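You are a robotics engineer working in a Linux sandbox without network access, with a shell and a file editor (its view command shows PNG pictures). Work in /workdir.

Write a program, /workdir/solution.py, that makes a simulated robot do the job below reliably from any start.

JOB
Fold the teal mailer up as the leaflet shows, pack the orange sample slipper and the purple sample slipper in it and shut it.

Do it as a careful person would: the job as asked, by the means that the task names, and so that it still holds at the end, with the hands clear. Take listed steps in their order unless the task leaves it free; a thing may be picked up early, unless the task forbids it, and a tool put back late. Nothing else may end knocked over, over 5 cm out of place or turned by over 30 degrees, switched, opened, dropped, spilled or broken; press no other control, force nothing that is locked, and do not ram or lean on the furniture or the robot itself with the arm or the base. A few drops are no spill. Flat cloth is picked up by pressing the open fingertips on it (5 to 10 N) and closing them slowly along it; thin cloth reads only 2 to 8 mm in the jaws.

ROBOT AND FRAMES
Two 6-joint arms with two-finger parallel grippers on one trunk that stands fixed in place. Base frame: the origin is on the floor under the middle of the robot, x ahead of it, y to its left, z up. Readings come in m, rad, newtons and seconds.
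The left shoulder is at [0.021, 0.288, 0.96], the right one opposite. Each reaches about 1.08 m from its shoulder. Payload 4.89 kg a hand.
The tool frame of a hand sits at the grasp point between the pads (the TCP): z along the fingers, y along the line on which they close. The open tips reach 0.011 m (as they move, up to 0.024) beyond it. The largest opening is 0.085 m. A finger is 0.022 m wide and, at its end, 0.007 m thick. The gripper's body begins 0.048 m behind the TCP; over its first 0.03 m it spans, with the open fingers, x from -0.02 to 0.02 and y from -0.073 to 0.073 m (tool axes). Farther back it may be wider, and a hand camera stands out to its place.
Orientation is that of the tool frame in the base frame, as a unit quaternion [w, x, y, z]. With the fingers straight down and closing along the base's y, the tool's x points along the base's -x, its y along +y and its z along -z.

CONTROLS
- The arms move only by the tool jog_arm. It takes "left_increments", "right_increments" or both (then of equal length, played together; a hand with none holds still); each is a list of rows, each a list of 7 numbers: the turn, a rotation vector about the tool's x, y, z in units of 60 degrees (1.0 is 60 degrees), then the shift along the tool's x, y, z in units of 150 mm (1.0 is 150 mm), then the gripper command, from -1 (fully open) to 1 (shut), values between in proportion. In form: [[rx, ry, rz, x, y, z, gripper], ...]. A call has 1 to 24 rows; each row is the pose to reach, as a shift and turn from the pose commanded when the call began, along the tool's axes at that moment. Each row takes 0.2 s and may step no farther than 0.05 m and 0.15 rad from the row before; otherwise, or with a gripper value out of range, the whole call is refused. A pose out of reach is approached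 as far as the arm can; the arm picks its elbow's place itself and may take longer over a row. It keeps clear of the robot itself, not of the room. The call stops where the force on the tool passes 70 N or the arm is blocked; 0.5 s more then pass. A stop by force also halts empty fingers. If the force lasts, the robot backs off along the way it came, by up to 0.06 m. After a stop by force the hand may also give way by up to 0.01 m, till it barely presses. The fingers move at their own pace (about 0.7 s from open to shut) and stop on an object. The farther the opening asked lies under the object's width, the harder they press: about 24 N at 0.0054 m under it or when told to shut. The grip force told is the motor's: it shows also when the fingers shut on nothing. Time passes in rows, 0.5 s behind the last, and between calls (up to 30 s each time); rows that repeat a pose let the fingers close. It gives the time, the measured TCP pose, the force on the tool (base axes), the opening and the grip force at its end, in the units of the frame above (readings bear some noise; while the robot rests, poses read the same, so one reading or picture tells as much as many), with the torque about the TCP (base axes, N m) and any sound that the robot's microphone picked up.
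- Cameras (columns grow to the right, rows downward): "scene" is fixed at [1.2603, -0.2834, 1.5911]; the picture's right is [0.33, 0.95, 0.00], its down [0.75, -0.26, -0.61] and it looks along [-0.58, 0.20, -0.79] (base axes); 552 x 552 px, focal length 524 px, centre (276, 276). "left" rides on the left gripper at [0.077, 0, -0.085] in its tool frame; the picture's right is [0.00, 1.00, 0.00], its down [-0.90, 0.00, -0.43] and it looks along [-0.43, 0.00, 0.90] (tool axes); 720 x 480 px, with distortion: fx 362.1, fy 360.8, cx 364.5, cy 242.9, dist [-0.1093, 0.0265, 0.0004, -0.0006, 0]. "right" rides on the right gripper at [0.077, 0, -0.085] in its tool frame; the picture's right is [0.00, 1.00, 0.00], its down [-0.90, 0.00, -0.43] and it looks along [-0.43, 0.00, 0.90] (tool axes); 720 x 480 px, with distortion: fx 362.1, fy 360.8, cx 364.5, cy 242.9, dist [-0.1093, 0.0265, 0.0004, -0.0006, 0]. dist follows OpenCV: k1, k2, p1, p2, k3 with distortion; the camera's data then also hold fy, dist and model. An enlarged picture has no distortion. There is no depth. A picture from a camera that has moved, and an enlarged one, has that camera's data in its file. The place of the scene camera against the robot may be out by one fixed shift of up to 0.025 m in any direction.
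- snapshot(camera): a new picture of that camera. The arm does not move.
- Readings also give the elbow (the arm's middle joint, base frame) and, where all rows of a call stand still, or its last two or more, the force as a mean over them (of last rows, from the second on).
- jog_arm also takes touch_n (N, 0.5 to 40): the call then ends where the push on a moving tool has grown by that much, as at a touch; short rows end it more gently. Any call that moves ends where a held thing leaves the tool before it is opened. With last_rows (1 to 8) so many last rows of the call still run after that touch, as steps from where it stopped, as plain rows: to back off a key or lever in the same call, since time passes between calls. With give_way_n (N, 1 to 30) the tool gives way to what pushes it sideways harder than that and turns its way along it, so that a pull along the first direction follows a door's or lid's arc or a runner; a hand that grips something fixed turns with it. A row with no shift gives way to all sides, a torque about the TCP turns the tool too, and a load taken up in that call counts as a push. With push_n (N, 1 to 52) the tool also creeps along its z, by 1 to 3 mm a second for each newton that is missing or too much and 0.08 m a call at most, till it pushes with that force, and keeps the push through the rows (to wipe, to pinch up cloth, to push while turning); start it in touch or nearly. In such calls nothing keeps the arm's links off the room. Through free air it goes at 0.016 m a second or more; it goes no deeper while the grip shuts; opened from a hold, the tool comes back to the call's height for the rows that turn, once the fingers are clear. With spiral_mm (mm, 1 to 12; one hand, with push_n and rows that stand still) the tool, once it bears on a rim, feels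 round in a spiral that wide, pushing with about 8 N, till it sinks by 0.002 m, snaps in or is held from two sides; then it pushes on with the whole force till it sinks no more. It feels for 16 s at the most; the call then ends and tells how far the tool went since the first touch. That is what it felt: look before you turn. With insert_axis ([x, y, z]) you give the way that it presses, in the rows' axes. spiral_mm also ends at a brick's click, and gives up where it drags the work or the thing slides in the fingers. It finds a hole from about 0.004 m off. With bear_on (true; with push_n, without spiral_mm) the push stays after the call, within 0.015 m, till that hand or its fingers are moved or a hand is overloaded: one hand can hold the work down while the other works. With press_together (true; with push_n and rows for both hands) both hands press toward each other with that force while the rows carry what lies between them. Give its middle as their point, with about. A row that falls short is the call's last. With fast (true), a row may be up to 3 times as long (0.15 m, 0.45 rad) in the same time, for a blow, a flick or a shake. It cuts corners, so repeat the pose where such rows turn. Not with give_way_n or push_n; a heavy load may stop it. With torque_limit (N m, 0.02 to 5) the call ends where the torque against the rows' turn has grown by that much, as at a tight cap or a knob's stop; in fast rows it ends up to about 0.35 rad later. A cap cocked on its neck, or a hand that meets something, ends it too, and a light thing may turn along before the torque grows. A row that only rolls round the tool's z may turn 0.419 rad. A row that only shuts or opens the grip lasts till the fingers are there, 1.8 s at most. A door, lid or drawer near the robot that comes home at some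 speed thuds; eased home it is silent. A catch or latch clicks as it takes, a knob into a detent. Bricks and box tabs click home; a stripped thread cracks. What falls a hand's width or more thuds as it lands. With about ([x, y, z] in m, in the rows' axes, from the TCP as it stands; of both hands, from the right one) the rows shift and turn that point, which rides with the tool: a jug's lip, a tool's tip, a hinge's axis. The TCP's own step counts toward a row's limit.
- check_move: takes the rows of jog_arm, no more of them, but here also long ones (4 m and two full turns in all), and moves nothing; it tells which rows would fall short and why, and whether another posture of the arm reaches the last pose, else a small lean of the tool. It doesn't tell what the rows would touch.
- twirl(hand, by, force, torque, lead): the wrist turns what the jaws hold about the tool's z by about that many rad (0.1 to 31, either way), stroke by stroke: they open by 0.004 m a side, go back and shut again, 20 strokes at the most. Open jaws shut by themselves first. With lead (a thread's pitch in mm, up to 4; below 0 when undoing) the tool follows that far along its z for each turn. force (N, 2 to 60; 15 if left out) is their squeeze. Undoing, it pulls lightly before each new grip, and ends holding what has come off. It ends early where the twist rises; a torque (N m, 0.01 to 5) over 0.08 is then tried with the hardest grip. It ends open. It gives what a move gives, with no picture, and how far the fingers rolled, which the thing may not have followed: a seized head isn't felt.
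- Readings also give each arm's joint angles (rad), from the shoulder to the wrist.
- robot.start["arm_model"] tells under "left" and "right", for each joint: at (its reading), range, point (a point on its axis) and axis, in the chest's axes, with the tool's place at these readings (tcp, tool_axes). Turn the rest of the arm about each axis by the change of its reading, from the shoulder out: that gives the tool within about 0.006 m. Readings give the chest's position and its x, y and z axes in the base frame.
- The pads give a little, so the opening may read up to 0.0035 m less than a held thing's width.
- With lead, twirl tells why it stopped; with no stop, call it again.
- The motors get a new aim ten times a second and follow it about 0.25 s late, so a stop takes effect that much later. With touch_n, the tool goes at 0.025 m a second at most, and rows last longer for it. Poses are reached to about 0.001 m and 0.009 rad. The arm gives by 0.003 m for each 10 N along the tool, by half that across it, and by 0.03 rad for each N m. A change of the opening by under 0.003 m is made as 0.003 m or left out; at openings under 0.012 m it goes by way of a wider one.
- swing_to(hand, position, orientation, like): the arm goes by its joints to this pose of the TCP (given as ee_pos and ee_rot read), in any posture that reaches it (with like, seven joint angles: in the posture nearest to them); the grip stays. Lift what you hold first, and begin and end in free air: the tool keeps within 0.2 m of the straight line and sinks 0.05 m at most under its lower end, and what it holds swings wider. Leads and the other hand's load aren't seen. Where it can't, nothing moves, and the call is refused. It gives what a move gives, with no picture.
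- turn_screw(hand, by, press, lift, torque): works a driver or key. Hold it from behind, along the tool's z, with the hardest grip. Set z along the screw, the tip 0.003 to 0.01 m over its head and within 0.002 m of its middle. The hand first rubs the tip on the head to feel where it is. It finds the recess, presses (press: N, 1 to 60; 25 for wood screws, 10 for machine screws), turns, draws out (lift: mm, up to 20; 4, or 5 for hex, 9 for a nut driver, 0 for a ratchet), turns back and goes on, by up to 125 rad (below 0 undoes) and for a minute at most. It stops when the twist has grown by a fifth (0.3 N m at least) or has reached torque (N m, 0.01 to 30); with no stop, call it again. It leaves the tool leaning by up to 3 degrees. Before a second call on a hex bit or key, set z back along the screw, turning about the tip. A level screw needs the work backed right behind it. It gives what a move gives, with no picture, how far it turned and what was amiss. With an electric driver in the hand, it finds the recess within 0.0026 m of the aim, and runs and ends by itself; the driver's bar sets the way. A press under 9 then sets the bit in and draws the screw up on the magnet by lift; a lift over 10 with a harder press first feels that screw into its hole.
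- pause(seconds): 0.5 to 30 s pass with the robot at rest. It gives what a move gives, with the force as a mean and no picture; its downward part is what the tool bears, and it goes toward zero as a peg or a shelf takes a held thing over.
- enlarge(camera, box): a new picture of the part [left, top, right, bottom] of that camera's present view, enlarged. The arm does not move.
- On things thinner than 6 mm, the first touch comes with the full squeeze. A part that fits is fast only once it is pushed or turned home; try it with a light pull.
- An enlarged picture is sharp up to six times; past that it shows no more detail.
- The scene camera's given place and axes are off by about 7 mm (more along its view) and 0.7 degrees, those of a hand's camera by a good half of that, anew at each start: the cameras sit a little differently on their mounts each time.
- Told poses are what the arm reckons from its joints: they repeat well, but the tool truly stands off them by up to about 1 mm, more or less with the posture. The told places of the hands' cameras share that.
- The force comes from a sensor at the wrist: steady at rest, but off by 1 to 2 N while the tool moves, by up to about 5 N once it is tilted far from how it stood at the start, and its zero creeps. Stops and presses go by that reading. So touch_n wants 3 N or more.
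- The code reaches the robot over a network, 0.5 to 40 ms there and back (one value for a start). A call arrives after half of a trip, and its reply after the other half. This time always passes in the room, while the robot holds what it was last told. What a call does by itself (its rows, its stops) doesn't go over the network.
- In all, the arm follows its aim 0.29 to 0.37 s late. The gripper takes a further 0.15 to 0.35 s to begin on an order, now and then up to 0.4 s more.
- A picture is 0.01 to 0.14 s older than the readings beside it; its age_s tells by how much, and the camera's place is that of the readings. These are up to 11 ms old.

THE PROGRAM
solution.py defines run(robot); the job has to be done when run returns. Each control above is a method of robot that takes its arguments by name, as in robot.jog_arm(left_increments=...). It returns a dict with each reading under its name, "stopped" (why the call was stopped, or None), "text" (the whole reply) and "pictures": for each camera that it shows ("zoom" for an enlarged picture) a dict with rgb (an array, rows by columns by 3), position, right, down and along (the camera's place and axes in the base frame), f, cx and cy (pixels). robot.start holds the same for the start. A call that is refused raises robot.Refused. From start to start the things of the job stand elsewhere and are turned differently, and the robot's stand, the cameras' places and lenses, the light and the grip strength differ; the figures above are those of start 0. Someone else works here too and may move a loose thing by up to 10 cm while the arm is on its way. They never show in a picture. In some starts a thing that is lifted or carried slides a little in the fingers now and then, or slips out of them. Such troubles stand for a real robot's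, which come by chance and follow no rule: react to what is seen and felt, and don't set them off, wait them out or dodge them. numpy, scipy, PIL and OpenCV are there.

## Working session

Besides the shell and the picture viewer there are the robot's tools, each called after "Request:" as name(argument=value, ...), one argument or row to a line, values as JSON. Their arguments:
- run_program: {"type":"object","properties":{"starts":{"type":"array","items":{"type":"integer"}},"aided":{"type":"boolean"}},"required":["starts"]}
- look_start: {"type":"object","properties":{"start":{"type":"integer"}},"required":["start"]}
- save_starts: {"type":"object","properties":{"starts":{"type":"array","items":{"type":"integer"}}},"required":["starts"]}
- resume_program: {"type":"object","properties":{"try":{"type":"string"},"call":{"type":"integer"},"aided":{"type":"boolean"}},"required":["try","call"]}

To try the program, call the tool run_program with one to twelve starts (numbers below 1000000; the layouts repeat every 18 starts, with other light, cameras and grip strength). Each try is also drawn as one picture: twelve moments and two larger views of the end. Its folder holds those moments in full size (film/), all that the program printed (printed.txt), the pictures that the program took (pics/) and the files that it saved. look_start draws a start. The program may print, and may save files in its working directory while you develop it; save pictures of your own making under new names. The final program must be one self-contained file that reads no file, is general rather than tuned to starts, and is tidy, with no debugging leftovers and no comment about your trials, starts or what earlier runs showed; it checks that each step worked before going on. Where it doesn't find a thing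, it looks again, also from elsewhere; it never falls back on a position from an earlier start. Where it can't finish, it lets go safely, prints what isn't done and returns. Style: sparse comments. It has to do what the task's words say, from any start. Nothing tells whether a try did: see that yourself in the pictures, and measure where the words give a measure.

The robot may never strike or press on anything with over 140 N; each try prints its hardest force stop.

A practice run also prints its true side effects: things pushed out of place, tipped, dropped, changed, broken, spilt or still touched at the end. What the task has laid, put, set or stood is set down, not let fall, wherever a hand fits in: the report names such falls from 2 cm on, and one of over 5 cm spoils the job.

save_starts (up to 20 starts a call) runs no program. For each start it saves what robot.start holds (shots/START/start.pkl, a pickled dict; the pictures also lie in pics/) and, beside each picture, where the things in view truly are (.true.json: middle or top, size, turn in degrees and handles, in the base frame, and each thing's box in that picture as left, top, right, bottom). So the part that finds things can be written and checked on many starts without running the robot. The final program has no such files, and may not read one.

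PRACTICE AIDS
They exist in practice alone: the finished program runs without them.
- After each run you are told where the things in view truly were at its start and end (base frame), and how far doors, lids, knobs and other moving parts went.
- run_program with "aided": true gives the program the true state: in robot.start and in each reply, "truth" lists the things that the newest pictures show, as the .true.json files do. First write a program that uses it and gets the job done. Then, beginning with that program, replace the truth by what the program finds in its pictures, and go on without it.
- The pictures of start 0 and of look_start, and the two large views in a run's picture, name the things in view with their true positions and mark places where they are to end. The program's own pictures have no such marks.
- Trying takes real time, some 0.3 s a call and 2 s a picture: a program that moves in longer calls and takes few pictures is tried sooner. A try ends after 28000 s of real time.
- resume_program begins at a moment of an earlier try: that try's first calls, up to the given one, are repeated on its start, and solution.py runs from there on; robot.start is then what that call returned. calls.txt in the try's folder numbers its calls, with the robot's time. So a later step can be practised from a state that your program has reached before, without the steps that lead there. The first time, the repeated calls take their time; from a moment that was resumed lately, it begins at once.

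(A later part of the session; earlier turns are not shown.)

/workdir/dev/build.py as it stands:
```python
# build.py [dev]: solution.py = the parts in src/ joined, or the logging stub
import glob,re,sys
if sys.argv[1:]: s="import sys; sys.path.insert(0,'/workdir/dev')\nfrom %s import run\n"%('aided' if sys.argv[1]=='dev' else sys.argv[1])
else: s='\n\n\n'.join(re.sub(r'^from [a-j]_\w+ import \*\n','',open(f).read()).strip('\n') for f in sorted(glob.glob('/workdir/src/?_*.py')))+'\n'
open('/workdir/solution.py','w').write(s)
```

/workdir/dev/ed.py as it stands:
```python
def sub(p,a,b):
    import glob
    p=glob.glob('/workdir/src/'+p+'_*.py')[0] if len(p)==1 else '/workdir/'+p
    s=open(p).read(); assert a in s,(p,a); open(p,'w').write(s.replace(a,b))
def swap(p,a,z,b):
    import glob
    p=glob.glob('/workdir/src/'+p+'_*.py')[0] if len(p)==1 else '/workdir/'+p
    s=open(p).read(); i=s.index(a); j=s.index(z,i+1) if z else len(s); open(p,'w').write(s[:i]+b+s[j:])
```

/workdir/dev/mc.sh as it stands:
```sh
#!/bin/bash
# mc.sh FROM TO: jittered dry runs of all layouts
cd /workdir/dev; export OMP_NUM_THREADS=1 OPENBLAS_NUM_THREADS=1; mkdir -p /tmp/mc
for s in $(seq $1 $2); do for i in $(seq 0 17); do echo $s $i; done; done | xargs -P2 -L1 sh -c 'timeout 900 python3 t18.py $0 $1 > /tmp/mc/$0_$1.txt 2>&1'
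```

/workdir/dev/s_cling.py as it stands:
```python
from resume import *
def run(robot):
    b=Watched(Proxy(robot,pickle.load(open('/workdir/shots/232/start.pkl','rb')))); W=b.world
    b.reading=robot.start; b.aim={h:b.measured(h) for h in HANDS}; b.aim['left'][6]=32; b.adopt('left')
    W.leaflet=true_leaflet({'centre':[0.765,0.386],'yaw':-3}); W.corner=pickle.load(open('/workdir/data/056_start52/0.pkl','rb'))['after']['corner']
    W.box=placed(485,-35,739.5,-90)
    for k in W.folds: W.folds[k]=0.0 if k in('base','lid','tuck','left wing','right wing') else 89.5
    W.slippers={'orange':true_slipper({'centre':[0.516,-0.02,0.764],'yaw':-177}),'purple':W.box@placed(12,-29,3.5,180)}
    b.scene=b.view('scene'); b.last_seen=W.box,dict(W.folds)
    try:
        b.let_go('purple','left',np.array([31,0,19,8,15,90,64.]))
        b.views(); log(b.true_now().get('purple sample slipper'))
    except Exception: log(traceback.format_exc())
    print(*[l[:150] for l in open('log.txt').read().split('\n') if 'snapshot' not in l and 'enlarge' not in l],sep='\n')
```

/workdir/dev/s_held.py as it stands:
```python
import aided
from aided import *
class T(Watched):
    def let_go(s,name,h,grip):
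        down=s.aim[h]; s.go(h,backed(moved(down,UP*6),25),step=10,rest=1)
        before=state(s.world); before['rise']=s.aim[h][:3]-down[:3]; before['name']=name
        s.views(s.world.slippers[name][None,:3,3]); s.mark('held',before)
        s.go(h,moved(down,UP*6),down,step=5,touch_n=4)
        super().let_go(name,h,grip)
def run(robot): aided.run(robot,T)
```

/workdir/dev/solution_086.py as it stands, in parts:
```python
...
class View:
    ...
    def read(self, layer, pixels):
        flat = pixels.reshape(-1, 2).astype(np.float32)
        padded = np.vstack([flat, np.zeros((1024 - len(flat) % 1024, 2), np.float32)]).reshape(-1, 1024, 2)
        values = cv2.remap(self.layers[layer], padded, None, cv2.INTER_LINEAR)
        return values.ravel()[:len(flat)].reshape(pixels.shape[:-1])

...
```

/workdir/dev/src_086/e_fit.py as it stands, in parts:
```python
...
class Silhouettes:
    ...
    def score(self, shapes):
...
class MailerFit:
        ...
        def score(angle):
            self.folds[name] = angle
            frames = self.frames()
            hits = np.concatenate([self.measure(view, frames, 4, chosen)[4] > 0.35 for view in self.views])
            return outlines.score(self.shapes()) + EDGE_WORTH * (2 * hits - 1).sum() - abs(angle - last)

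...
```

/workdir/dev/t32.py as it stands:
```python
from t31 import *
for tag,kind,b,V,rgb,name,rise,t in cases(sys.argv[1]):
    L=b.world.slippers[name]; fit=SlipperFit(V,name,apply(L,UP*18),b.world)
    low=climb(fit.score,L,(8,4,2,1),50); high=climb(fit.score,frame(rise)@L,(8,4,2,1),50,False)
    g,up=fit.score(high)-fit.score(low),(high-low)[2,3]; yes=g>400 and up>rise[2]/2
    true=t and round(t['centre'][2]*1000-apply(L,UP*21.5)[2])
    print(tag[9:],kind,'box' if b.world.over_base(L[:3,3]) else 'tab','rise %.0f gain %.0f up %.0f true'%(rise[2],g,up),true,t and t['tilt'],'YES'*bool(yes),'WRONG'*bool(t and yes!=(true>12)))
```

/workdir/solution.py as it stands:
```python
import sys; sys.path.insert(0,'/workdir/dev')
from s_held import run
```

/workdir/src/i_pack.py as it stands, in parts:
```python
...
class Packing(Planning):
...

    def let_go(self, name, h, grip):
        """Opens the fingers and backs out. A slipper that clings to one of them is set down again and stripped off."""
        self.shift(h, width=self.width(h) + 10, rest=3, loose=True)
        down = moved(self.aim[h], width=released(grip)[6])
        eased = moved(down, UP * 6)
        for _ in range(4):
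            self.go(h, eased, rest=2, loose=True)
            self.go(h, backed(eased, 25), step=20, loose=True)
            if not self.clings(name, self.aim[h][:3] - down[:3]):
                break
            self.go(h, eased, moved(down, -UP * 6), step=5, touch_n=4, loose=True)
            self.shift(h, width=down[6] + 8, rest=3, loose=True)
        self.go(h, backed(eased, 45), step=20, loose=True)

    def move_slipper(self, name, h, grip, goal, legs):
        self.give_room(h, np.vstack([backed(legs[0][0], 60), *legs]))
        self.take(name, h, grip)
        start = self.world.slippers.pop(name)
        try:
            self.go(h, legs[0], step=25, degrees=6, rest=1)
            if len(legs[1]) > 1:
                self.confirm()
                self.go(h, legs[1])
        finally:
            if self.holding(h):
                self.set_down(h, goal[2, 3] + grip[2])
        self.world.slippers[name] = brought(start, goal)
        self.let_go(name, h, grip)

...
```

```bash
cd /workdir/dev; python3 build.py; python3 t32.py '095*'; grep -h "CLINGS True\|TROUBLE\|DONE\|FAILED" ../runs/095_*/log.txt | cut -c1-150
```

```text
238/4 held tab rise 31 gain 2682 up 31 true 32 2 YES 
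238/5 clings tab rise 31 gain 5 up -0 true 0 0  
240/4 held tab rise 31 gain 4220 up 30 true 33 2 YES 
240/5 clings tab rise 31 gain 0 up 1 true 0 0  
243/4 held tab rise 31 gain 5065 up 32 true 35 4 YES 
243/5 clings tab rise 31 gain 28 up -0 true 0 0  
245/4 held tab rise 31 gain 3498 up 30 true 32 2 YES 
245/5 clings tab rise 31 gain 16 up -1 true 0 0  
247/4 held tab rise 31 gain 2160 up 29 true 32 2 YES 
247/5 clings tab rise 31 gain 37 up -1 true -1 0  
250/4 held tab rise 31 gain 3952 up 29 true 31 2 YES 
250/5 clings tab rise 31 gain 15 up -1 true 0 0  
251/4 held tab rise 31 gain 2796 up 31 true 31 2 YES 
251/5 clings tab rise 31 gain 12 up -0 true 0 0  
TROUBLE folding the front wall TypeError("T.let_go() missing 2 required positional arguments: 'h' and 'grip'") fold_front
FAILED Traceback (most recent call last):
    try: u=b.work(); log('UNDONE' if u else 'DONE',u[:1],f'cpu {time.process_time():.0f}'); print(u[:1] or 'done')
TROUBLE folding the front wall TypeError("T.let_go() missing 2 required positional arguments: 'h' and 'grip'") fold_front
FAILED Traceback (most recent call last):
    try: u=b.work(); log('UNDONE' if u else 'DONE',u[:1],f'cpu {time.process_time():.0f}'); print(u[:1] or 'done')
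TROUBLE folding the front wall TypeError("T.let_go() missing 2 required positional arguments: 'h' and 'grip'") drag
FAILED Traceback (most recent call last):
    try: u=b.work(); log('UNDONE' if u else 'DONE',u[:1],f'cpu {time.process_time():.0f}'); print(u[:1] or 'done')
TROUBLE folding the front wall TypeError("T.let_go() missing 2 required positional arguments: 'h' and 'grip'") drag
FAILED Traceback (most recent call last):
    try: u=b.work(); log('UNDONE' if u else 'DONE',u[:1],f'cpu {time.process_time():.0f}'); print(u[:1] or 'done')
TROUBLE folding the front wall TypeError("T.let_go() missing 2 required positional arguments: 'h' and 'grip'") fold_front
FAILED Traceback (most recent call last):
    try: u=b.work(); log('UNDONE' if u else 'DONE',u[:1],f'cpu {time.process_time():.0f}'); print(u[:1] or 'done')
TROUBLE folding the front wall TypeError("T.let_go() missing 2 required positional arguments: 'h' and 'grip'") fold_front
FAILED Traceback (most recent call last):
    try: u=b.work(); log('UNDONE' if u else 'DONE',u[:1],f'cpu {time.process_time():.0f}'); print(u[:1] or 'done')
TROUBLE folding the front wall TypeError("T.let_go() missing 2 required positional arguments: 'h' and 'grip'") fold_front
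FAILED Traceback (most recent call last):
    try: u=b.work(); log('UNDONE' if u else 'DONE',u[:1],f'cpu {time.process_time():.0f}'); print(u[:1] or 'done')
TROUBLE folding the front wall TypeError("T.let_go() missing 2 required positional arguments: 'h' and 'grip'") drag
FAILED Traceback (most recent call last):
    try: u=b.work(); log('UNDONE' if u else 'DONE',u[:1],f'cpu {time.process_time():.0f}'); print(u[:1] or 'done')
```

```bash
cd /workdir/dev; grep -n "def release\b\|def release(\|def clings" ../src/*.py; python3 - <<'E'
from ed import *
sub('i','def let_go(self, name, h, grip)','def release(self, name, h, grip)')
sub('i','self.let_go(name, h, grip)','self.release(name, h, grip)')
E
sed -i 's/let_go/release/g' s_held.py s_cling.py; python3 build.py; python3 - <<'E'
import ast,collections
t=ast.parse(open('/workdir/solution.py').read()); d=collections.defaultdict(list)
for c in t.body:
    if isinstance(c,ast.ClassDef):
        for f in c.body:
            if isinstance(f,ast.FunctionDef): d[f.name].append(c.name)
print({k:v for k,v in d.items() if len(v)>1 and k!='__init__'})
E
diff solution_086.py ../solution.py; rm -f /tmp/mc/*; timeout 560 bash mc.sh 1 1; tail -qn1 /tmp/mc/* | cut -c1-110
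```

```text
../src/i_pack.py:155:    def clings(self, name, rise):
{'support': ['World', 'MailerFit'], 'travel': ['Motion', 'Sight'], 'score': ['Silhouettes', 'SlipperFit'], 'shapes': ['MailerFit', 'SlipperFit'], 'fold_side': ['Folding', 'Job']}
1982a1983,2004
>     def clings(self, name, rise):
>         """Whether a slipper has come up with the open hand."""
>         lying = self.world.slippers[name]
>         fit = SlipperFit(self.views(lying[None, :3, 3]), name, apply(lying, UP * 18), self.world)
>         low = climb(fit.score, lying, (8, 4, 2, 1), 50)
>         high = climb(fit.score, frame(rise) @ lying, (8, 4, 2, 1), 50, False)
>         return fit.score(high) > fit.score(low) + 400 and (high - low)[2, 3] > rise[2] / 2
> 
>     def release(self, name, h, grip):
>         """Opens the fingers and backs out. A slipper that clings to one of them is set down again and stripped off."""
>         self.shift(h, width=self.width(h) + 10, rest=3, loose=True)
>         down = moved(self.aim[h], width=released(grip)[6])
>         eased = moved(down, UP * 6)
>         for _ in range(4):
>             self.go(h, eased, rest=2, loose=True)
>             self.go(h, backed(eased, 25), step=20, loose=True)
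>             if not self.clings(name, self.aim[h][:3] - down[:3]):
>                 break
>             self.go(h, eased, moved(down, -UP * 6), step=5, touch_n=4, loose=True)
>             self.shift(h, width=down[6] + 8, rest=3, loose=True)
>         self.go(h, backed(eased, 45), step=20, loose=True)
> 
1996,1998c2018
<         self.shift(h, width=self.width(h) + 10, rest=3, loose=True)
<         self.shift(h, UP * 6, released(grip)[6], rest=2, loose=True)
<         self.go(h, backed(self.aim[h], 45), step=20, loose=True)
---
>         self.release(name, h, grip)
ok 1 0  ol(31,8)>310,101^20 [purple[-41.  33.]] Cr>463,-93,-100 or(31,26)>499,-89^20 pr(31,22)>818,-201^20 pr(
ok 1 1  or(31,9)>687,58^20 [purple[-38.  54.]] Cr>480,-226,-110 Cr>500,-174,-80 ol(-42,10)>763,-241^42 or(31,2
ok 1 10  Cl>510,23,-90 ol(31,22)>547,7^20 pr(31,8)>830,-218^20 pr(31,8)>488,11^20 cpu 75 
ok 1 11  ol(31,8)>374,211^20 [purple[-50.  29.]] Cr>475,-50,-100 ol(31,26)>511,-40^20 pl(31,8)>449,-34^20 cpu 
ok 1 12  ol(31,8)>376,342^20 [purple[  4. -38.]] Cl>510,16,-90 ol(31,36)>542,38^20 pr(31,17)>779,-96^20 pl(31,
ok 1 13  ol(31,8)>364,8^20 Cr>509,13,-90 [box[54. 35.]] Cl>509,13,-90 ol(31,22)>531,-7^20 pl(31,31)>836,236^20
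ok 1 14  ol(-20,10)>334,344^20 [box[-52.  39.]] Cl>490,87,-90 ol(31,22)>524,105^20 pl(31,17)>461,77^20 cpu 7 
ok 1 15  ol(31,8)>376,374^20 [orange[-26. -38.]] Cl>496,91,-90 ol(31,22)>528,105^20 pl(-20,20)>856,395^20 pl(3
ok 1 16  ol(31,9)>295,187^20 [box[ 29. -12.]] Cr>526,-72,-100 or(31,26)>553,-56^20 pl(31,17)>487,-74^20 cpu 10
ok 1 17  ol(31,8)>330,-28^20 [orange[76. 55.]] Cr>506,-2,-90 ol(31,22)>542,-15^20 pl(31,49)>779,-98^20 pr(31,8
ok 1 2  ol(31,8)>363,293^20 [purple[-14. -93.]] Cl>515,20,-90 ol(31,22)>546,33^20 pl(25,40)>807,151^20 pl(31,8
ok 1 3  ol(31,8)>356,304^20 [box[ 50. -13.]] Cl>449,-0,-90 ol(31,22)>483,11^20 pr(31,49)>808,159^20 pl(31,8)>4
ok 1 4  ol(31,8)>326,7^20 [orange[ 21. -40.]] Cl>503,4,-90 ol(31,22)>538,-9^20 pl(31,9)>476,-7^20 cpu 8 
ok 1 5  ol(31,8)>349,7^20 Cl>519,18,-90 [purple[-53.  52.]] ol(31,22)>555,35^20 pl(31,22)>493,32^20 cpu 10 
ok 1 6  ol(31,8)>612,295^20 [box[26. 15.]] Cr>495,9,-90 ol(31,22)>528,-4^20 pr(25,40)>836,-237^20 pr(31,8)>468
ok 1 7  ol(31,8)>345,233^20 [box[ 44. -24.]] Cr>473,-53,-100 ol(31,36)>504,-42^20 pr(-20,20)>797,-134^20 pl(31
ok 1 8  ol(31,8)>670,228^20 [box[-26.  38.]] Cr>512,-57,-90 ol(31,8)>725,-49^42 or(31,26)>545,-47^20 pr(31,8)>
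ok 1 9  ol(31,9)>344,402^20 Cl>512,60,-90 ol(31,22)>551,70^20 pl(31,41)>833,247^20 pl(31,8)>487,70^20 cpu 10 
```

```bash
cd /workdir/dev; python3 build.py s_held
```

```text
(no output)
```

Request:
run_program(
  starts=[236,240,241,247,250,251],
  aided=true,
)

```text
start 236: the program ran to its end; ended at 904 s after 554 calls; force stops 0; side effects: none; picture: runs/096_start236/film.png
truly, at the start (base frame, m): teal mailer middle [0.733, 0.081, 0.741], turned 28.0 degrees; orange sample slipper middle [0.35, 0.03, 0.761], turned 21.0 degrees; teal mailer inside top [0.731, 0.084, 0.743], turned 28.0 degrees; purple sample slipper middle [1.052, 0.111, 0.761], turned 29.0 degrees; mailer leaflet middle [0.745, 0.487, 0.873], turned -5.0 degrees; teal mailer left front ear middle [0.667, -0.067, 0.741], turned to -0.0 degrees (shut 90.0, open 0.0); teal mailer left inner wall middle [0.553, -0.016, 0.741], turned to 0.0 degrees (shut 90.0, open 0.0); teal mailer left wall top middle [0.584, 0.001, 0.741], turned to 0.0 degrees (shut 90.0, open 0.0); teal mailer left outer wall middle [0.615, 0.018, 0.741], turned to 0.0 degrees (shut 90.0, open 0.0); teal mailer tuck flap middle [0.595, 0.339, 0.741], turned to -0.0 degrees (shut 90.0, open 0.0); teal mailer right lid wing middle [0.74, 0.311, 0.741], turned to 0.0 degrees (shut 90.0, open 0.0); teal mailer lid middle [0.64, 0.256, 0.741], turned to -0.0 degrees (shut 90.0, open 0.0); teal mailer front wall middle [0.78, -0.007, 0.741], turned to 0.0 degrees (shut 90.0, open 0.0); teal mailer right back ear middle [0.8, 0.228, 0.741], turned to 0.0 degrees (shut 90.0, open 0.0); teal mailer left back ear middle [0.574, 0.108, 0.741], turned to 0.0 degrees (shut 90.0, open 0.0); teal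 mailer back wall middle [0.686, 0.169, 0.741], turned to -0.0 degrees (shut 90.0, open 0.0)
truly, at the end (base frame, m): teal mailer middle [0.484, 0.005, 0.741], turned -88.0 degrees; teal mailer left wall top middle [0.48, 0.103, 0.806], turned to 92.2 degrees (shut 90.0, open 0.0); teal mailer right wall top middle [0.487, -0.092, 0.806], turned to 90.6 degrees (shut 90.0, open 0.0); teal mailer left lid wing middle [0.48, 0.094, 0.78], turned to 91.1 degrees (shut 90.0, open 0.0); teal mailer right lid wing middle [0.487, -0.084, 0.78], turned to 90.7 degrees (shut 90.0, open 0.0); teal mailer left outer wall middle [0.48, 0.106, 0.774], turned to 89.6 degrees (shut 90.0, open 0.0); teal mailer right outer wall middle [0.488, -0.096, 0.774], turned to 89.6 degrees (shut 90.0, open 0.0); teal mailer left inner wall middle [0.48, 0.099, 0.774], turned to 87.2 degrees (shut 90.0, open 0.0); teal mailer right inner wall middle [0.487, -0.088, 0.774], turned to 88.8 degrees (shut 90.0, open 0.0); teal mailer lid middle [0.484, 0.005, 0.804], turned to 91.0 degrees (shut 90.0, open 0.0); teal mailer right back ear middle [0.524, -0.091, 0.772], turned to 89.6 degrees (shut 90.0, open 0.0); teal mailer front wall middle [0.416, 0.003, 0.774], turned to 89.3 degrees (shut 90.0, open 0.0); teal mailer tuck flap middle [0.419, 0.003, 0.773], turned to 88.6 degrees (shut 90.0, open 0.0); teal mailer back wall middle [0.551, 0.008, 0.774], turned to 91.0 degrees (shut 90.0, open 0.0)
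truly, parts that move: teal mailer left front ear turns from 90 (shut) to 0 (open) degrees: -0 at the start, -78.9 to 169 on the way, 89.6 at the end; teal mailer left inner wall turns from 90 (shut) to 0 (open) degrees: 0 at the start, 0 to 104.5 on the way, 87.2 at the end; teal mailer left wall top turns from 90 (shut) to 0 (open) degrees: 0 at the start, 0 to 99.4 on the way, 92.2 at the end; teal mailer left outer wall turns from 90 (shut) to 0 (open) degrees: 0 at the start, -0.1 to 90.4 on the way, 89.6 at the end; teal mailer tuck flap turns from 90 (shut) to 0 (open) degrees: -0 at the start, -0 to 114.6 on the way, 88.6 at the end; teal mailer right lid wing turns from 90 (shut) to 0 (open) degrees: 0 at the start, 0 to 172 on the way, 90.7 at the end; teal mailer lid turns from 90 (shut) to 0 (open) degrees: -0 at the start, -11.9 to 91 on the way, 91 at the end; teal mailer front wall turns from 90 (shut) to 0 (open) degrees: 0 at the start, 0 to 162.1 on the way, 89.3 at the end
packing the slippers: a move was stopped (stopped in row 2 (left hand): the held thing left the tool; the commanded pose is now the measured one)
packing the slippers: a move was stopped (stopped in row 2 (left hand): the held thing left the tool; the commanded pose is now the measured one)
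packing the slippers: a move was stopped (stopped in row 7 (left hand): the held thing left the tool; the commanded pose is now the measured one)
packing the slippers: the slipper has been moved
done

start 240: the program ran to its end; ended at 847 s after 505 calls; force stops 0; side effects: none; picture: runs/096_start240/film.png
truly, at the start (base frame, m): teal mailer middle [0.746, -0.161, 0.741], turned -43.0 degrees; orange sample slipper middle [0.459, 0.104, 0.761], turned -86.0 degrees; teal mailer inside top [0.749, -0.158, 0.743], turned -43.0 degrees; purple sample slipper middle [1.091, -0.156, 0.761], turned 99.0 degrees; teal mailer right front ear middle [0.773, -0.32, 0.741], turned to -0.0 degrees (shut 90.0, open 0.0); teal mailer front wall middle [0.679, -0.234, 0.741], turned to 0.0 degrees (shut 90.0, open 0.0); teal mailer left inner wall middle [0.596, -0.022, 0.741], turned to 0.0 degrees (shut 90.0, open 0.0); teal mailer left wall top middle [0.622, -0.046, 0.741], turned to 0.0 degrees (shut 90.0, open 0.0); teal mailer right outer wall middle [0.844, -0.251, 0.741], turned to 0.0 degrees (shut 90.0, open 0.0); teal mailer right wall top middle [0.871, -0.276, 0.741], turned to 0.0 degrees (shut 90.0, open 0.0); teal mailer left back ear middle [0.719, -0.002, 0.741], turned to 0.0 degrees (shut 90.0, open 0.0); teal mailer right inner wall middle [0.897, -0.3, 0.741], turned to 0.0 degrees (shut 90.0, open 0.0); teal mailer left outer wall middle [0.648, -0.071, 0.741], turned to 0.0 degrees (shut 90.0, open 0.0); teal mailer left front ear middle [0.585, -0.147, 0.741], turned to -0.0 degrees (shut 90.0, open 0.0); teal mailer left lid wing middle [0.798, 0.063, 0.741], turned to 0.0 degrees (shut 90.0, open 0.0); teal mailer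 right back ear middle [0.907, -0.175, 0.741], turned to 0.0 degrees (shut 90.0, open 0.0)
truly, at the end (base frame, m): teal mailer middle [0.513, 0.02, 0.741], turned -89.0 degrees; teal mailer left wall top middle [0.511, 0.117, 0.806], turned to 90.5 degrees (shut 90.0, open 0.0); teal mailer right wall top middle [0.515, -0.078, 0.806], turned to 91.5 degrees (shut 90.0, open 0.0); teal mailer right front ear middle [0.478, -0.079, 0.773], turned to 89.6 degrees (shut 90.0, open 0.0); teal mailer left lid wing middle [0.511, 0.108, 0.78], turned to 91.4 degrees (shut 90.0, open 0.0); teal mailer right lid wing middle [0.515, -0.07, 0.78], turned to 90.0 degrees (shut 90.0, open 0.0); teal mailer left outer wall middle [0.511, 0.121, 0.774], turned to 89.6 degrees (shut 90.0, open 0.0); teal mailer right outer wall middle [0.515, -0.081, 0.774], turned to 89.6 degrees (shut 90.0, open 0.0); teal mailer left inner wall middle [0.511, 0.113, 0.774], turned to 88.8 degrees (shut 90.0, open 0.0); teal mailer right inner wall middle [0.515, -0.074, 0.774], turned to 87.9 degrees (shut 90.0, open 0.0); teal mailer lid middle [0.513, 0.02, 0.804], turned to 91.0 degrees (shut 90.0, open 0.0); teal mailer front wall middle [0.445, 0.018, 0.774], turned to 89.2 degrees (shut 90.0, open 0.0); teal mailer tuck flap middle [0.448, 0.018, 0.773], turned to 88.6 degrees (shut 90.0, open 0.0); teal mailer back wall middle [0.58, 0.021, 0.774], turned to 91.0 degrees (shut 90.0, open 0.0)
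truly, parts that move: teal mailer right front ear turns from 90 (shut) to 0 (open) degrees: -0 at the start, -78.9 to 168.1 on the way, 89.6 at the end; teal mailer front wall turns from 90 (shut) to 0 (open) degrees: 0 at the start, 0 to 162.1 on the way, 89.2 at the end; teal mailer left inner wall turns from 90 (shut) to 0 (open) degrees: 0 at the start, 0 to 107.3 on the way, 88.8 at the end; teal mailer left wall top turns from 90 (shut) to 0 (open) degrees: 0 at the start, 0 to 98.9 on the way, 90.5 at the end; teal mailer right outer wall turns from 90 (shut) to 0 (open) degrees: 0 at the start, 0 to 90.4 on the way, 89.6 at the end; teal mailer right wall top turns from 90 (shut) to 0 (open) degrees: 0 at the start, 0 to 98.6 on the way, 91.5 at the end; teal mailer left back ear turns from 90 (shut) to 0 (open) degrees: 0 at the start, -71.9 to 168.5 on the way, 89.6 at the end; teal mailer right inner wall turns from 90 (shut) to 0 (open) degrees: 0 at the start, 0 to 111.9 on the way, 87.9 at the end
done

start 241: the program ran to its end; ended at 866 s after 515 calls; force stops 0; side effects: none; picture: runs/096_start241/film.png
truly, at the start (base frame, m): teal mailer middle [0.805, 0.007, 0.741], turned 46.0 degrees; orange sample slipper middle [0.405, 0.052, 0.761], turned -176.0 degrees; teal mailer inside top [0.802, 0.01, 0.743], turned 46.0 degrees; purple sample slipper middle [1.013, -0.065, 0.761], turned -48.0 degrees; mailer leaflet middle [0.68, 0.409, 0.873], turned -8.0 degrees; teal mailer tuck flap middle [0.593, 0.21, 0.741], turned to -0.0 degrees (shut 90.0, open 0.0); teal mailer left inner wall middle [0.664, -0.141, 0.741], turned to 0.0 degrees (shut 90.0, open 0.0); teal mailer right lid wing middle [0.739,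 0.228, 0.741], turned to 0.0 degrees (shut 90.0, open 0.0); teal mailer left wall top middle [0.688, -0.115, 0.741], turned to 0.0 degrees (shut 90.0, open 0.0); teal mailer lid middle [0.662, 0.144, 0.741], turned to 0.0 degrees (shut 90.0, open 0.0); teal mailer left outer wall middle [0.713, -0.089, 0.741], turned to 0.0 degrees (shut 90.0, open 0.0); teal mailer left front ear middle [0.788, -0.153, 0.741], turned to -0.0 degrees (shut 90.0, open 0.0); teal mailer right back ear middle [0.822, 0.168, 0.741], turned to 0.0 degrees (shut 90.0, open 0.0); teal mailer left back ear middle [0.646, -0.017, 0.741], turned to 0.0 degrees (shut 90.0, open 0.0); teal mailer left lid wing middle [0.582, 0.063, 0.741], turned to 0.0 degrees (shut 90.0, open 0.0); teal mailer back wall middle [0.733, 0.076, 0.741], turned to -0.0 degrees (shut 90.0, open 0.0)
truly, at the end (base frame, m): teal mailer middle [0.478, -0.06, 0.741], turned -99.0 degrees; teal mailer right wall top middle [0.464, -0.157, 0.806], turned to 94.0 degrees (shut 90.0, open 0.0); teal mailer left wall top middle [0.493, 0.036, 0.806], turned to 90.9 degrees (shut 90.0, open 0.0); teal mailer right lid wing middle [0.465, -0.149, 0.78], turned to 90.9 degrees (shut 90.0, open 0.0); teal mailer left lid wing middle [0.492, 0.028, 0.78], turned to 90.8 degrees (shut 90.0, open 0.0); teal mailer right outer wall middle [0.463, -0.16, 0.774], turned to 89.6 degrees (shut 90.0, open 0.0); teal mailer right inner wall middle [0.464, -0.153, 0.774], turned to 85.3 degrees (shut 90.0, open 0.0); teal mailer left outer wall middle [0.494, 0.039, 0.774], turned to 89.6 degrees (shut 90.0, open 0.0); teal mailer left inner wall middle [0.493, 0.032, 0.774], turned to 88.5 degrees (shut 90.0, open 0.0); teal mailer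 lid middle [0.479, -0.061, 0.804], turned to 91.1 degrees (shut 90.0, open 0.0); teal mailer right back ear middle [0.5, -0.162, 0.772], turned to 89.6 degrees (shut 90.0, open 0.0); teal mailer front wall middle [0.411, -0.05, 0.774], turned to 89.3 degrees (shut 90.0, open 0.0); teal mailer tuck flap middle [0.414, -0.051, 0.773], turned to 88.5 degrees (shut 90.0, open 0.0); teal mailer back wall middle [0.545, -0.071, 0.774], turned to 90.9 degrees (shut 90.0, open 0.0)
truly, parts that move: teal mailer tuck flap turns from 90 (shut) to 0 (open) degrees: -0 at the start, -0 to 113.7 on the way, 88.5 at the end; teal mailer left inner wall turns from 90 (shut) to 0 (open) degrees: 0 at the start, 0 to 111.2 on the way, 88.5 at the end; teal mailer right lid wing turns from 90 (shut) to 0 (open) degrees: 0 at the start, 0 to 172 on the way, 90.9 at the end; teal mailer left wall top turns from 90 (shut) to 0 (open) degrees: 0 at the start, 0 to 99.5 on the way, 90.9 at the end; teal mailer lid turns from 90 (shut) to 0 (open) degrees: 0 at the start, -12.2 to 91.1 on the way, 91.1 at the end; teal mailer left outer wall turns from 90 (shut) to 0 (open) degrees: 0 at the start, -0.1 to 90.4 on the way, 89.6 at the end; teal mailer left front ear turns from 90 (shut) to 0 (open) degrees: -0 at the start, -78.9 to 170.1 on the way, 89.6 at the end; teal mailer right back ear turns from 90 (shut) to 0 (open) degrees: 0 at the start, -73.1 to 165.8 on the way, 89.6 at the end
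done

start 247: the program ran to its end; ended at 818 s after 492 calls; force stops 0; side effects: none; picture: runs/096_start247/film.png
truly, at the start (base frame, m): teal mailer middle [0.779, 0.025, 0.741], turned 13.0 degrees; orange sample slipper middle [0.4, -0.007, 0.761], turned -103.0 degrees; teal mailer inside top [0.778, 0.029, 0.743], turned 13.0 degrees; purple sample slipper middle [1.065, 0.185, 0.761], turned 26.0 degrees; teal mailer left lid wing middle [0.624, 0.195, 0.741], turned to 0.0 degrees (shut 90.0, open 0.0); teal mailer left back ear middle [0.633, 0.093, 0.741], turned to 0.0 degrees (shut 90.0, open 0.0); teal mailer lid middle [0.736, 0.219, 0.741], turned to -0.0 degrees (shut 90.0, open 0.0); teal mailer tuck flap middle [0.715, 0.311, 0.741], turned to -0.0 degrees (shut 90.0, open 0.0); teal mailer left inner wall middle [0.58, -0.02, 0.741], turned to 0.0 degrees (shut 90.0, open 0.0); teal mailer left wall top middle [0.614, -0.012, 0.741], turned to 0.0 degrees (shut 90.0, open 0.0); teal mailer left outer wall middle [0.649, -0.004, 0.741], turned to 0.0 degrees (shut 90.0, open 0.0); teal mailer back wall middle [0.757, 0.123, 0.741], turned to -0.0 degrees (shut 90.0, open 0.0); teal mailer left front ear middle [0.676, -0.099, 0.741], turned to -0.0 degrees (shut 90.0, open 0.0); mailer leaflet middle [0.713, 0.483, 0.873], turned -1.0 degrees; teal mailer front wall middle [0.801, -0.072, 0.741], turned to 0.0 degrees (shut 90.0, open 0.0); teal mailer right lid wing middle [0.847, 0.245, 0.741], turned to 0.0 degrees (shut 90.0, open 0.0)
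truly, at the end (base frame, m): teal mailer middle [0.486, 0.0, 0.741], turned -88.0 degrees; teal mailer right wall top middle [0.489, -0.097, 0.806], turned to 91.4 degrees (shut 90.0, open 0.0); teal mailer left wall top middle [0.482, 0.098, 0.806], turned to 91.5 degrees (shut 90.0, open 0.0); teal mailer right lid wing middle [0.489, -0.089, 0.78], turned to 89.9 degrees (shut 90.0, open 0.0); teal mailer left lid wing middle [0.482, 0.089, 0.78], turned to 90.3 degrees (shut 90.0, open 0.0); teal mailer right outer wall middle [0.49, -0.101, 0.774], turned to 89.6 degrees (shut 90.0, open 0.0); teal mailer left outer wall middle [0.482, 0.101, 0.774], turned to 89.6 degrees (shut 90.0, open 0.0); teal mailer right inner wall middle [0.489, -0.094, 0.774], turned to 88.0 degrees (shut 90.0, open 0.0); teal mailer left inner wall middle [0.482, 0.094, 0.774], turned to 87.8 degrees (shut 90.0, open 0.0); teal mailer lid middle [0.486, 0.0, 0.804], turned to 91.1 degrees (shut 90.0, open 0.0); teal mailer right back ear middle [0.526, -0.096, 0.772], turned to 89.6 degrees (shut 90.0, open 0.0); teal mailer front wall middle [0.418, -0.002, 0.774], turned to 89.3 degrees (shut 90.0, open 0.0); teal mailer tuck flap middle [0.421, -0.002, 0.773], turned to 88.5 degrees (shut 90.0, open 0.0); teal mailer back wall middle [0.553, 0.003, 0.774], turned to 91.0 degrees (shut 90.0, open 0.0)
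truly, parts that move: teal mailer left lid wing turns from 90 (shut) to 0 (open) degrees: 0 at the start, 0 to 171.7 on the way, 90.3 at the end; teal mailer left back ear turns from 90 (shut) to 0 (open) degrees: 0 at the start, -71.3 to 167.5 on the way, 89.6 at the end; teal mailer lid turns from 90 (shut) to 0 (open) degrees: -0 at the start, -11.4 to 91.1 on the way, 91.1 at the end; teal mailer tuck flap turns from 90 (shut) to 0 (open) degrees: -0 at the start, -0 to 115.2 on the way, 88.5 at the end; teal mailer left inner wall turns from 90 (shut) to 0 (open) degrees: 0 at the start, 0 to 111.6 on the way, 87.8 at the end; teal mailer left wall top turns from 90 (shut) to 0 (open) degrees: 0 at the start, 0 to 99.5 on the way, 91.5 at the end; teal mailer left outer wall turns from 90 (shut) to 0 (open) degrees: 0 at the start, 0 to 90.4 on the way, 89.6 at the end; teal mailer back wall turns from 90 (shut) to 0 (open) degrees: -0 at the start, -0 to 161.5 on the way, 91 at the end
done

start 250: the program ran to its end; ended at 794 s after 471 calls; force stops 0; side effects: none; picture: runs/096_start250/film.png
truly, at the start (base frame, m): teal mailer middle [0.693, -0.048, 0.741], turned 56.0 degrees; orange sample slipper middle [0.363, 0.027, 0.761], turned -125.0 degrees; teal mailer inside top [0.69, -0.046, 0.743], turned 56.0 degrees; purple sample slipper middle [0.947, -0.03, 0.761], turned -10.0 degrees; teal mailer left inner wall middle [0.578, -0.218, 0.741], turned to 0.0 degrees (shut 90.0, open 0.0); teal mailer left wall top middle [0.598, -0.188, 0.741], turned to 0.0 degrees (shut 90.0, open 0.0); teal mailer left outer wall middle [0.618, -0.159, 0.741], turned to 0.0 degrees (shut 90.0, open 0.0); teal mailer left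 back ear middle [0.54, -0.099, 0.741], turned to 0.0 degrees (shut 90.0, open 0.0); teal mailer left front ear middle [0.703, -0.21, 0.741], turned to -0.0 degrees (shut 90.0, open 0.0); teal mailer right lid wing middle [0.592, 0.158, 0.741], turned to 0.0 degrees (shut 90.0, open 0.0); teal mailer lid middle [0.529, 0.063, 0.741], turned to -0.0 degrees (shut 90.0, open 0.0); teal mailer tuck flap middle [0.451, 0.117, 0.741], turned to 0.0 degrees (shut 90.0, open 0.0); teal mailer left lid wing middle [0.464, -0.03, 0.741], turned to 0.0 degrees (shut 90.0, open 0.0); teal mailer right back ear middle [0.684, 0.113, 0.741], turned to 0.0 degrees (shut 90.0, open 0.0); teal mailer back wall middle [0.61, 0.008, 0.741], turned to -0.0 degrees (shut 90.0, open 0.0); teal mailer front wall middle [0.776, -0.104, 0.741], turned to 0.0 degrees (shut 90.0, open 0.0)
truly, at the end (base frame, m): teal mailer middle [0.378, -0.005, 0.741], turned -89.0 degrees; teal mailer right wall top middle [0.379, -0.103, 0.806], turned to 91.2 degrees (shut 90.0, open 0.0); teal mailer left wall top middle [0.376, 0.092, 0.806], turned to 90.7 degrees (shut 90.0, open 0.0); teal mailer right lid wing middle [0.379, -0.095, 0.78], turned to 90.8 degrees (shut 90.0, open 0.0); teal mailer left lid wing middle [0.376, 0.084, 0.78], turned to 90.2 degrees (shut 90.0, open 0.0); teal mailer right outer wall middle [0.379, -0.107, 0.774], turned to 89.6 degrees (shut 90.0, open 0.0); teal mailer left outer wall middle [0.376, 0.096, 0.774], turned to 89.6 degrees (shut 90.0, open 0.0); teal mailer right inner wall middle [0.379, -0.099, 0.774], turned to 88.2 degrees (shut 90.0, open 0.0); teal mailer left inner wall middle [0.376, 0.088, 0.774], turned to 88.6 degrees (shut 90.0, open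 0.0); teal mailer lid middle [0.378, -0.005, 0.804], turned to 91.0 degrees (shut 90.0, open 0.0); teal mailer front wall middle [0.31, -0.007, 0.774], turned to 89.3 degrees (shut 90.0, open 0.0); teal mailer tuck flap middle [0.313, -0.007, 0.773], turned to 88.6 degrees (shut 90.0, open 0.0); teal mailer back wall middle [0.445, -0.004, 0.774], turned to 91.0 degrees (shut 90.0, open 0.0)
truly, parts that move: teal mailer left inner wall turns from 90 (shut) to 0 (open) degrees: 0 at the start, 0 to 109.2 on the way, 88.6 at the end; teal mailer left wall top turns from 90 (shut) to 0 (open) degrees: 0 at the start, 0 to 99.5 on the way, 90.7 at the end; teal mailer left outer wall turns from 90 (shut) to 0 (open) degrees: 0 at the start, 0 to 90.4 on the way, 89.6 at the end; teal mailer left back ear turns from 90 (shut) to 0 (open) degrees: 0 at the start, -68.2 to 168.2 on the way, 89.6 at the end; teal mailer left front ear turns from 90 (shut) to 0 (open) degrees: -0 at the start, -78.9 to 166.9 on the way, 89.6 at the end; teal mailer right lid wing turns from 90 (shut) to 0 (open) degrees: 0 at the start, 0 to 172 on the way, 90.8 at the end; teal mailer lid turns from 90 (shut) to 0 (open) degrees: -0 at the start, -10.5 to 91 on the way, 91 at the end; teal mailer tuck flap turns from 90 (shut) to 0 (open) degrees: 0 at the start, 0 to 113.6 on the way, 88.6 at the end
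done

start 251: the program ran to its end; ended at 872 s after 539 calls; force stops 0; side effects: none; picture: runs/096_start251/film.png
truly, at the start (base frame, m): teal mailer middle [0.802, -0.006, 0.741], turned 41.0 degrees; orange sample slipper middle [0.399, -0.01, 0.761], turned -145.0 degrees; teal mailer inside top [0.799, -0.003, 0.743], turned 41.0 degrees; purple sample slipper middle [1.039, -0.03, 0.761], turned -7.0 degrees; teal mailer tuck flap middle [0.61, 0.216, 0.741], turned to -0.0 degrees (shut 90.0, open 0.0); teal mailer lid middle [0.672, 0.144, 0.741], turned to 0.0 degrees (shut 90.0, open 0.0); mailer leaflet middle [0.719, 0.472, 0.873], turned 1.0 degrees; teal mailer right lid wing middle [0.757, 0.22, 0.741], turned to 0.0 degrees (shut 90.0, open 0.0); teal mailer left lid wing middle [0.585, 0.071, 0.741], turned to 0.0 degrees (shut 90.0, open 0.0); teal mailer left front ear middle [0.769, -0.164, 0.741], turned to -0.0 degrees (shut 90.0, open 0.0); teal mailer back wall middle [0.736, 0.07, 0.741], turned to -0.0 degrees (shut 90.0, open 0.0); teal mailer left inner wall middle [0.647, -0.14, 0.741], turned to 0.0 degrees (shut 90.0, open 0.0); teal mailer left wall top middle [0.673, -0.117, 0.741], turned to 0.0 degrees (shut 90.0, open 0.0); teal mailer right back ear middle [0.834, 0.152, 0.741], turned to 0.0 degrees (shut 90.0, open 0.0); teal mailer left back ear middle [0.64, -0.015, 0.741], turned to 0.0 degrees (shut 90.0, open 0.0); teal mailer left outer wall middle [0.701, -0.093, 0.741], turned to 0.0 degrees (shut 90.0, open 0.0)
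truly, at the end (base frame, m): teal mailer middle [0.474, -0.002, 0.741], turned -89.0 degrees; teal mailer left wall top middle [0.472, 0.096, 0.806], turned to 92.8 degrees (shut 90.0, open 0.0); teal mailer right wall top middle [0.476, -0.1, 0.806], turned to 91.6 degrees (shut 90.0, open 0.0); teal mailer left lid wing middle [0.472, 0.087, 0.78], turned to 90.4 degrees (shut 90.0, open 0.0); teal mailer right lid wing middle [0.476, -0.091, 0.78], turned to 90.9 degrees (shut 90.0, open 0.0); teal mailer left outer wall middle [0.472, 0.099, 0.774], turned to 89.6 degrees (shut 90.0, open 0.0); teal mailer right outer wall middle [0.476, -0.103, 0.774], turned to 89.6 degrees (shut 90.0, open 0.0); teal mailer left inner wall middle [0.472, 0.092, 0.774], turned to 86.5 degrees (shut 90.0, open 0.0); teal mailer right inner wall middle [0.476, -0.096, 0.774], turned to 87.7 degrees (shut 90.0, open 0.0); teal mailer lid middle [0.475, -0.002, 0.804], turned to 91.3 degrees (shut 90.0, open 0.0); teal mailer right back ear middle [0.513, -0.099, 0.772], turned to 89.6 degrees (shut 90.0, open 0.0); teal mailer front wall middle [0.406, -0.003, 0.774], turned to 89.3 degrees (shut 90.0, open 0.0); teal mailer tuck flap middle [0.409, -0.003, 0.773], turned to 88.3 degrees (shut 90.0, open 0.0); teal mailer back wall middle [0.541, -0.001, 0.774], turned to 90.7 degrees (shut 90.0, open 0.0)
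truly, parts that move: teal mailer tuck flap turns from 90 (shut) to 0 (open) degrees: -0 at the start, -0 to 114.2 on the way, 88.3 at the end; teal mailer lid turns from 90 (shut) to 0 (open) degrees: 0 at the start, -13 to 91.3 on the way, 91.3 at the end; teal mailer right lid wing turns from 90 (shut) to 0 (open) degrees: 0 at the start, 0 to 172 on the way, 90.9 at the end; teal mailer left lid wing turns from 90 (shut) to 0 (open) degrees: 0 at the start, 0 to 172 on the way, 90.4 at the end; teal mailer left front ear turns from 90 (shut) to 0 (open) degrees: -0 at the start, -78.9 to 166.9 on the way, 89.6 at the end; teal mailer back wall turns from 90 (shut) to 0 (open) degrees: -0 at the start, -0 to 162.5 on the way, 90.7 at the end; teal mailer left inner wall turns from 90 (shut) to 0 (open) degrees: 0 at the start, 0 to 108.4 on the way, 86.5 at the end; teal mailer left wall top turns from 90 (shut) to 0 (open) degrees: 0 at the start, 0 to 99 on the way, 92.8 at the end
packing the slippers: a move was stopped (stopped in row 7 (right hand): the held thing left the tool; the commanded pose is now the measured one)
done
```

```bash
cd /workdir/dev; python3 build.py; python3 t32.py '096*'; grep -h "CLINGS True\|TROUBLE\|DONE\|FAILED" ../runs/096_*/log.txt | cut -c1-130
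```

```text
236/29 held box rise 29 gain 964 up 30 true 29 2 YES 
236/30 clings box rise 29 gain -146 up 4 true -1 0  
236/33 held tab rise 27 gain 3339 up 26 true 30 3 YES 
236/34 clings tab rise 27 gain 27 up -1 true -1 0  
236/39 held tab rise 31 gain 2068 up 30 true 29 0 YES 
236/40 clings tab rise 31 gain 31 up -1 true -1 0  
236/44 held box rise 31 gain 708 up 26 true 33 2 YES 
236/45 clings box rise 31 gain 8 up -0 true -1 0  
240/4 held tab rise 31 gain 4407 up 30 true 33 2 YES 
240/5 clings tab rise 31 gain -10 up 1 true 0 0  
240/28 held box rise 29 gain 1849 up 25 true 31 2 YES 
240/29 clings box rise 29 gain -154 up 4 true 0 0  
240/32 held tab rise 25 gain 2265 up 23 true 23 1 YES 
240/33 clings tab rise 25 gain -189 up 4 true 0 0  
240/37 held box rise 31 gain 637 up 23 true 33 2 YES 
240/38 clings box rise 31 gain 7 up -1 true 0 0  
241/4 held tab rise 31 gain 1624 up 31 true 34 3 YES 
241/5 clings tab rise 31 gain 7 up -0 true 1 0  
241/28 held box rise 29 gain 829 up 27 true 33 3 YES 
241/29 clings box rise 29 gain -5 up 1 true 0 0  
241/32 held tab rise 29 gain 1813 up 31 true 30 2 YES 
241/33 clings tab rise 29 gain -14 up -1 true 1 0  
241/37 held box rise 31 gain 805 up 26 true 33 2 YES 
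241/38 clings box rise 31 gain 7 up -1 true 0 0  
247/4 held tab rise 31 gain 2232 up 29 true 32 2 YES 
247/5 clings tab rise 31 gain 33 up -1 true -1 0  
247/26 held box rise 29 gain 1050 up 29 true 31 2 YES 
247/27 clings box rise 29 gain 21 up -1 true -1 0  
247/30 held tab rise 28 gain 3116 up 28 true 28 1 YES 
247/31 clings tab rise 28 gain 25 up 0 true -1 0  
247/35 held box rise 31 gain 645 up 30 true 33 2 YES 
247/36 clings box rise 31 gain -1 up 1 true -1 0  
250/4 held tab rise 31 gain 4601 up 28 true 31 2 YES 
250/5 clings tab rise 31 gain 17 up -0 true 0 0  
250/26 held box rise 29 gain 1286 up 24 true 31 2 YES 
250/27 clings box rise 29 gain -6 up 1 true -1 0  
250/31 held box rise 30 gain 1455 up 28 true 37 7 YES 
250/32 clings box rise 30 gain -24 up 5 true -1 0  
251/4 held tab rise 31 gain 2853 up 31 true 32 2 YES 
251/5 clings tab rise 31 gain 18 up -0 true 0 0  
251/28 held box rise 29 gain 1244 up 26 true 30 2 YES 
251/29 clings box rise 29 gain 9 up -1 true -1 0  
251/32 held tab rise 22 gain 4103 up 22 true 25 2 YES 
251/33 clings tab rise 22 gain 5 up 0 true 0 0  
251/39 held box rise 31 gain 513 up 21 true 31 2 YES 
251/40 clings box rise 31 gain 7 up -1 true -1 0  
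TROUBLE packing the slippers Trouble('a move was stopped (stopped in row 2 (left hand): the held thing left the tool; the commande
TROUBLE packing the slippers Trouble('a move was stopped (stopped in row 2 (left hand): the held thing left the tool; the commande
TROUBLE packing the slippers Trouble('a move was stopped (stopped in row 7 (left hand): the held thing left the tool; the commande
TROUBLE packing the slippers Trouble('the slipper has been moved') pack move_slipper take take reach
DONE [] cpu 42
DONE [] cpu 38
DONE [] cpu 48
DONE [] cpu 34
DONE [] cpu 37
TROUBLE packing the slippers Trouble('a move was stopped (stopped in row 7 (right hand): the held thing left the tool; the command
DONE [] cpu 44
```

```bash
cd /workdir/dev; python3 -c "
from ed import *
sub('i','fit.score(low) + 400','fit.score(low) + 250')"; python3 build.py; grep -v "snapshot\|enlarge\|travel\|^LOOK\|^confirm" ../runs/096_start236/log.txt | sed -n '/STEP packing/,/STEP folding the left wing/p' | grep -B4 "^TROUBLE" | sed 's/ F=89.*STOP/ STOP/; s/ F[=:][89].*//' | cut -c1-130; grep "^take [op]" ../runs/096_start236/log.txt
```

```text
#306 take<take L[ -57.3 -156.    38.7] f[ 0.7 -0.2 -1.1] w36
take20 (496,4,740.3,-89) err [0.1 1.1] 0.0
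   MOVED orange sample slipper [350.  27. 779.  17.] -> [351.  33. 761.  16.] tilt 0
#307 move_slipper<pack L[ -55.4 -153.8   39.9] f[ 0.1 -0.9  0.5] w31 STOP stopped in row 2 (left hand): the held thing left the to
TROUBLE packing the slippers Trouble('a move was stopped (stopped in row 2 (left hand): the held thing left the tool; the commande
--
#320 take<take L[ -61.  -152.5   21.6] f[-0.7 -1.5  3.1] w35
   MOVED orange sample slipper [350.  28. 763.  11.] -> [349.  34. 781.   9.] tilt 18
#321 take<take L[ -59.4 -152.1   37.8] f[ 0.8 -0.2 -0.8] w31 STOP stopped in row 2 (left hand): the held thing left the tool; the 
take22 (496,4,740.3,-89) err [0.1 1.3] -0.0
TROUBLE packing the slippers Trouble('a move was stopped (stopped in row 2 (left hand): the held thing left the tool; the commande
--
   MOVED orange sample slipper [347.  32. 780.   2.] -> [364.  -2. 782.  -4.] tilt 2
#336 move_slipper<pack L[ -30.7 -129.5   40.8] f[ 0.6 -0.5 -0.9] w35 g13
   MOVED orange sample slipper [364.  -2. 782.  -4.] -> [385. -69. 761. -13.] tilt 0
#340 move_slipper<pack L[-31.  -27.2 102.3] f[ 0.4 -0.4 -0.2] w31 STOP stopped in row 7 (left hand): the held thing left the tool;
TROUBLE packing the slippers Trouble('a move was stopped (stopped in row 7 (left hand): the held thing left the tool; the commande
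--
STEP packing the slippers at call 403
take purple left [ 31.   0.  17.   8.   0. 270.  64.]
   MOVED purple sample slipper [823. 189. 761. -97.] -> [894. 184. 761. -98.] tilt 0
take36 (496,4,740.3,-89) err [0.  1.2] -0.2
TROUBLE packing the slippers Trouble('the slipper has been moved') pack move_slipper take take reach
take orange left [31.   0.  20.1  8.  20.  90.  64. ]
take orange left [31.   0.  20.1  8.  20.  90.  64. ]
take orange left [31.   0.  20.1  8.  20.  90.  64. ]
take orange left [31.   0.  20.1  8.  20.  90.  64. ]
take purple left [31.   0.  21.5  8.  30.  90.  64. ]
take purple left [ 31.   0.  17.   8.   0. 270.  64.]
take purple left [-20.   0.   3.   0.   0. 180.  82.]
take purple left [ 31.   0.  17.   8.   0. 270.  64.]
```

```bash
cd /workdir; python3 dev/build.py; cp solution.py dev/solution_097.py; rm -rf dev/src_097; cp -r src dev/src_097; python3 -m py_compile solution.py && wc -l solution.py; awk 'length>120' solution.py | wc -l; grep -n "open(\|pickle\|truth" solution.py
```

```text
2209 solution.py
0
```

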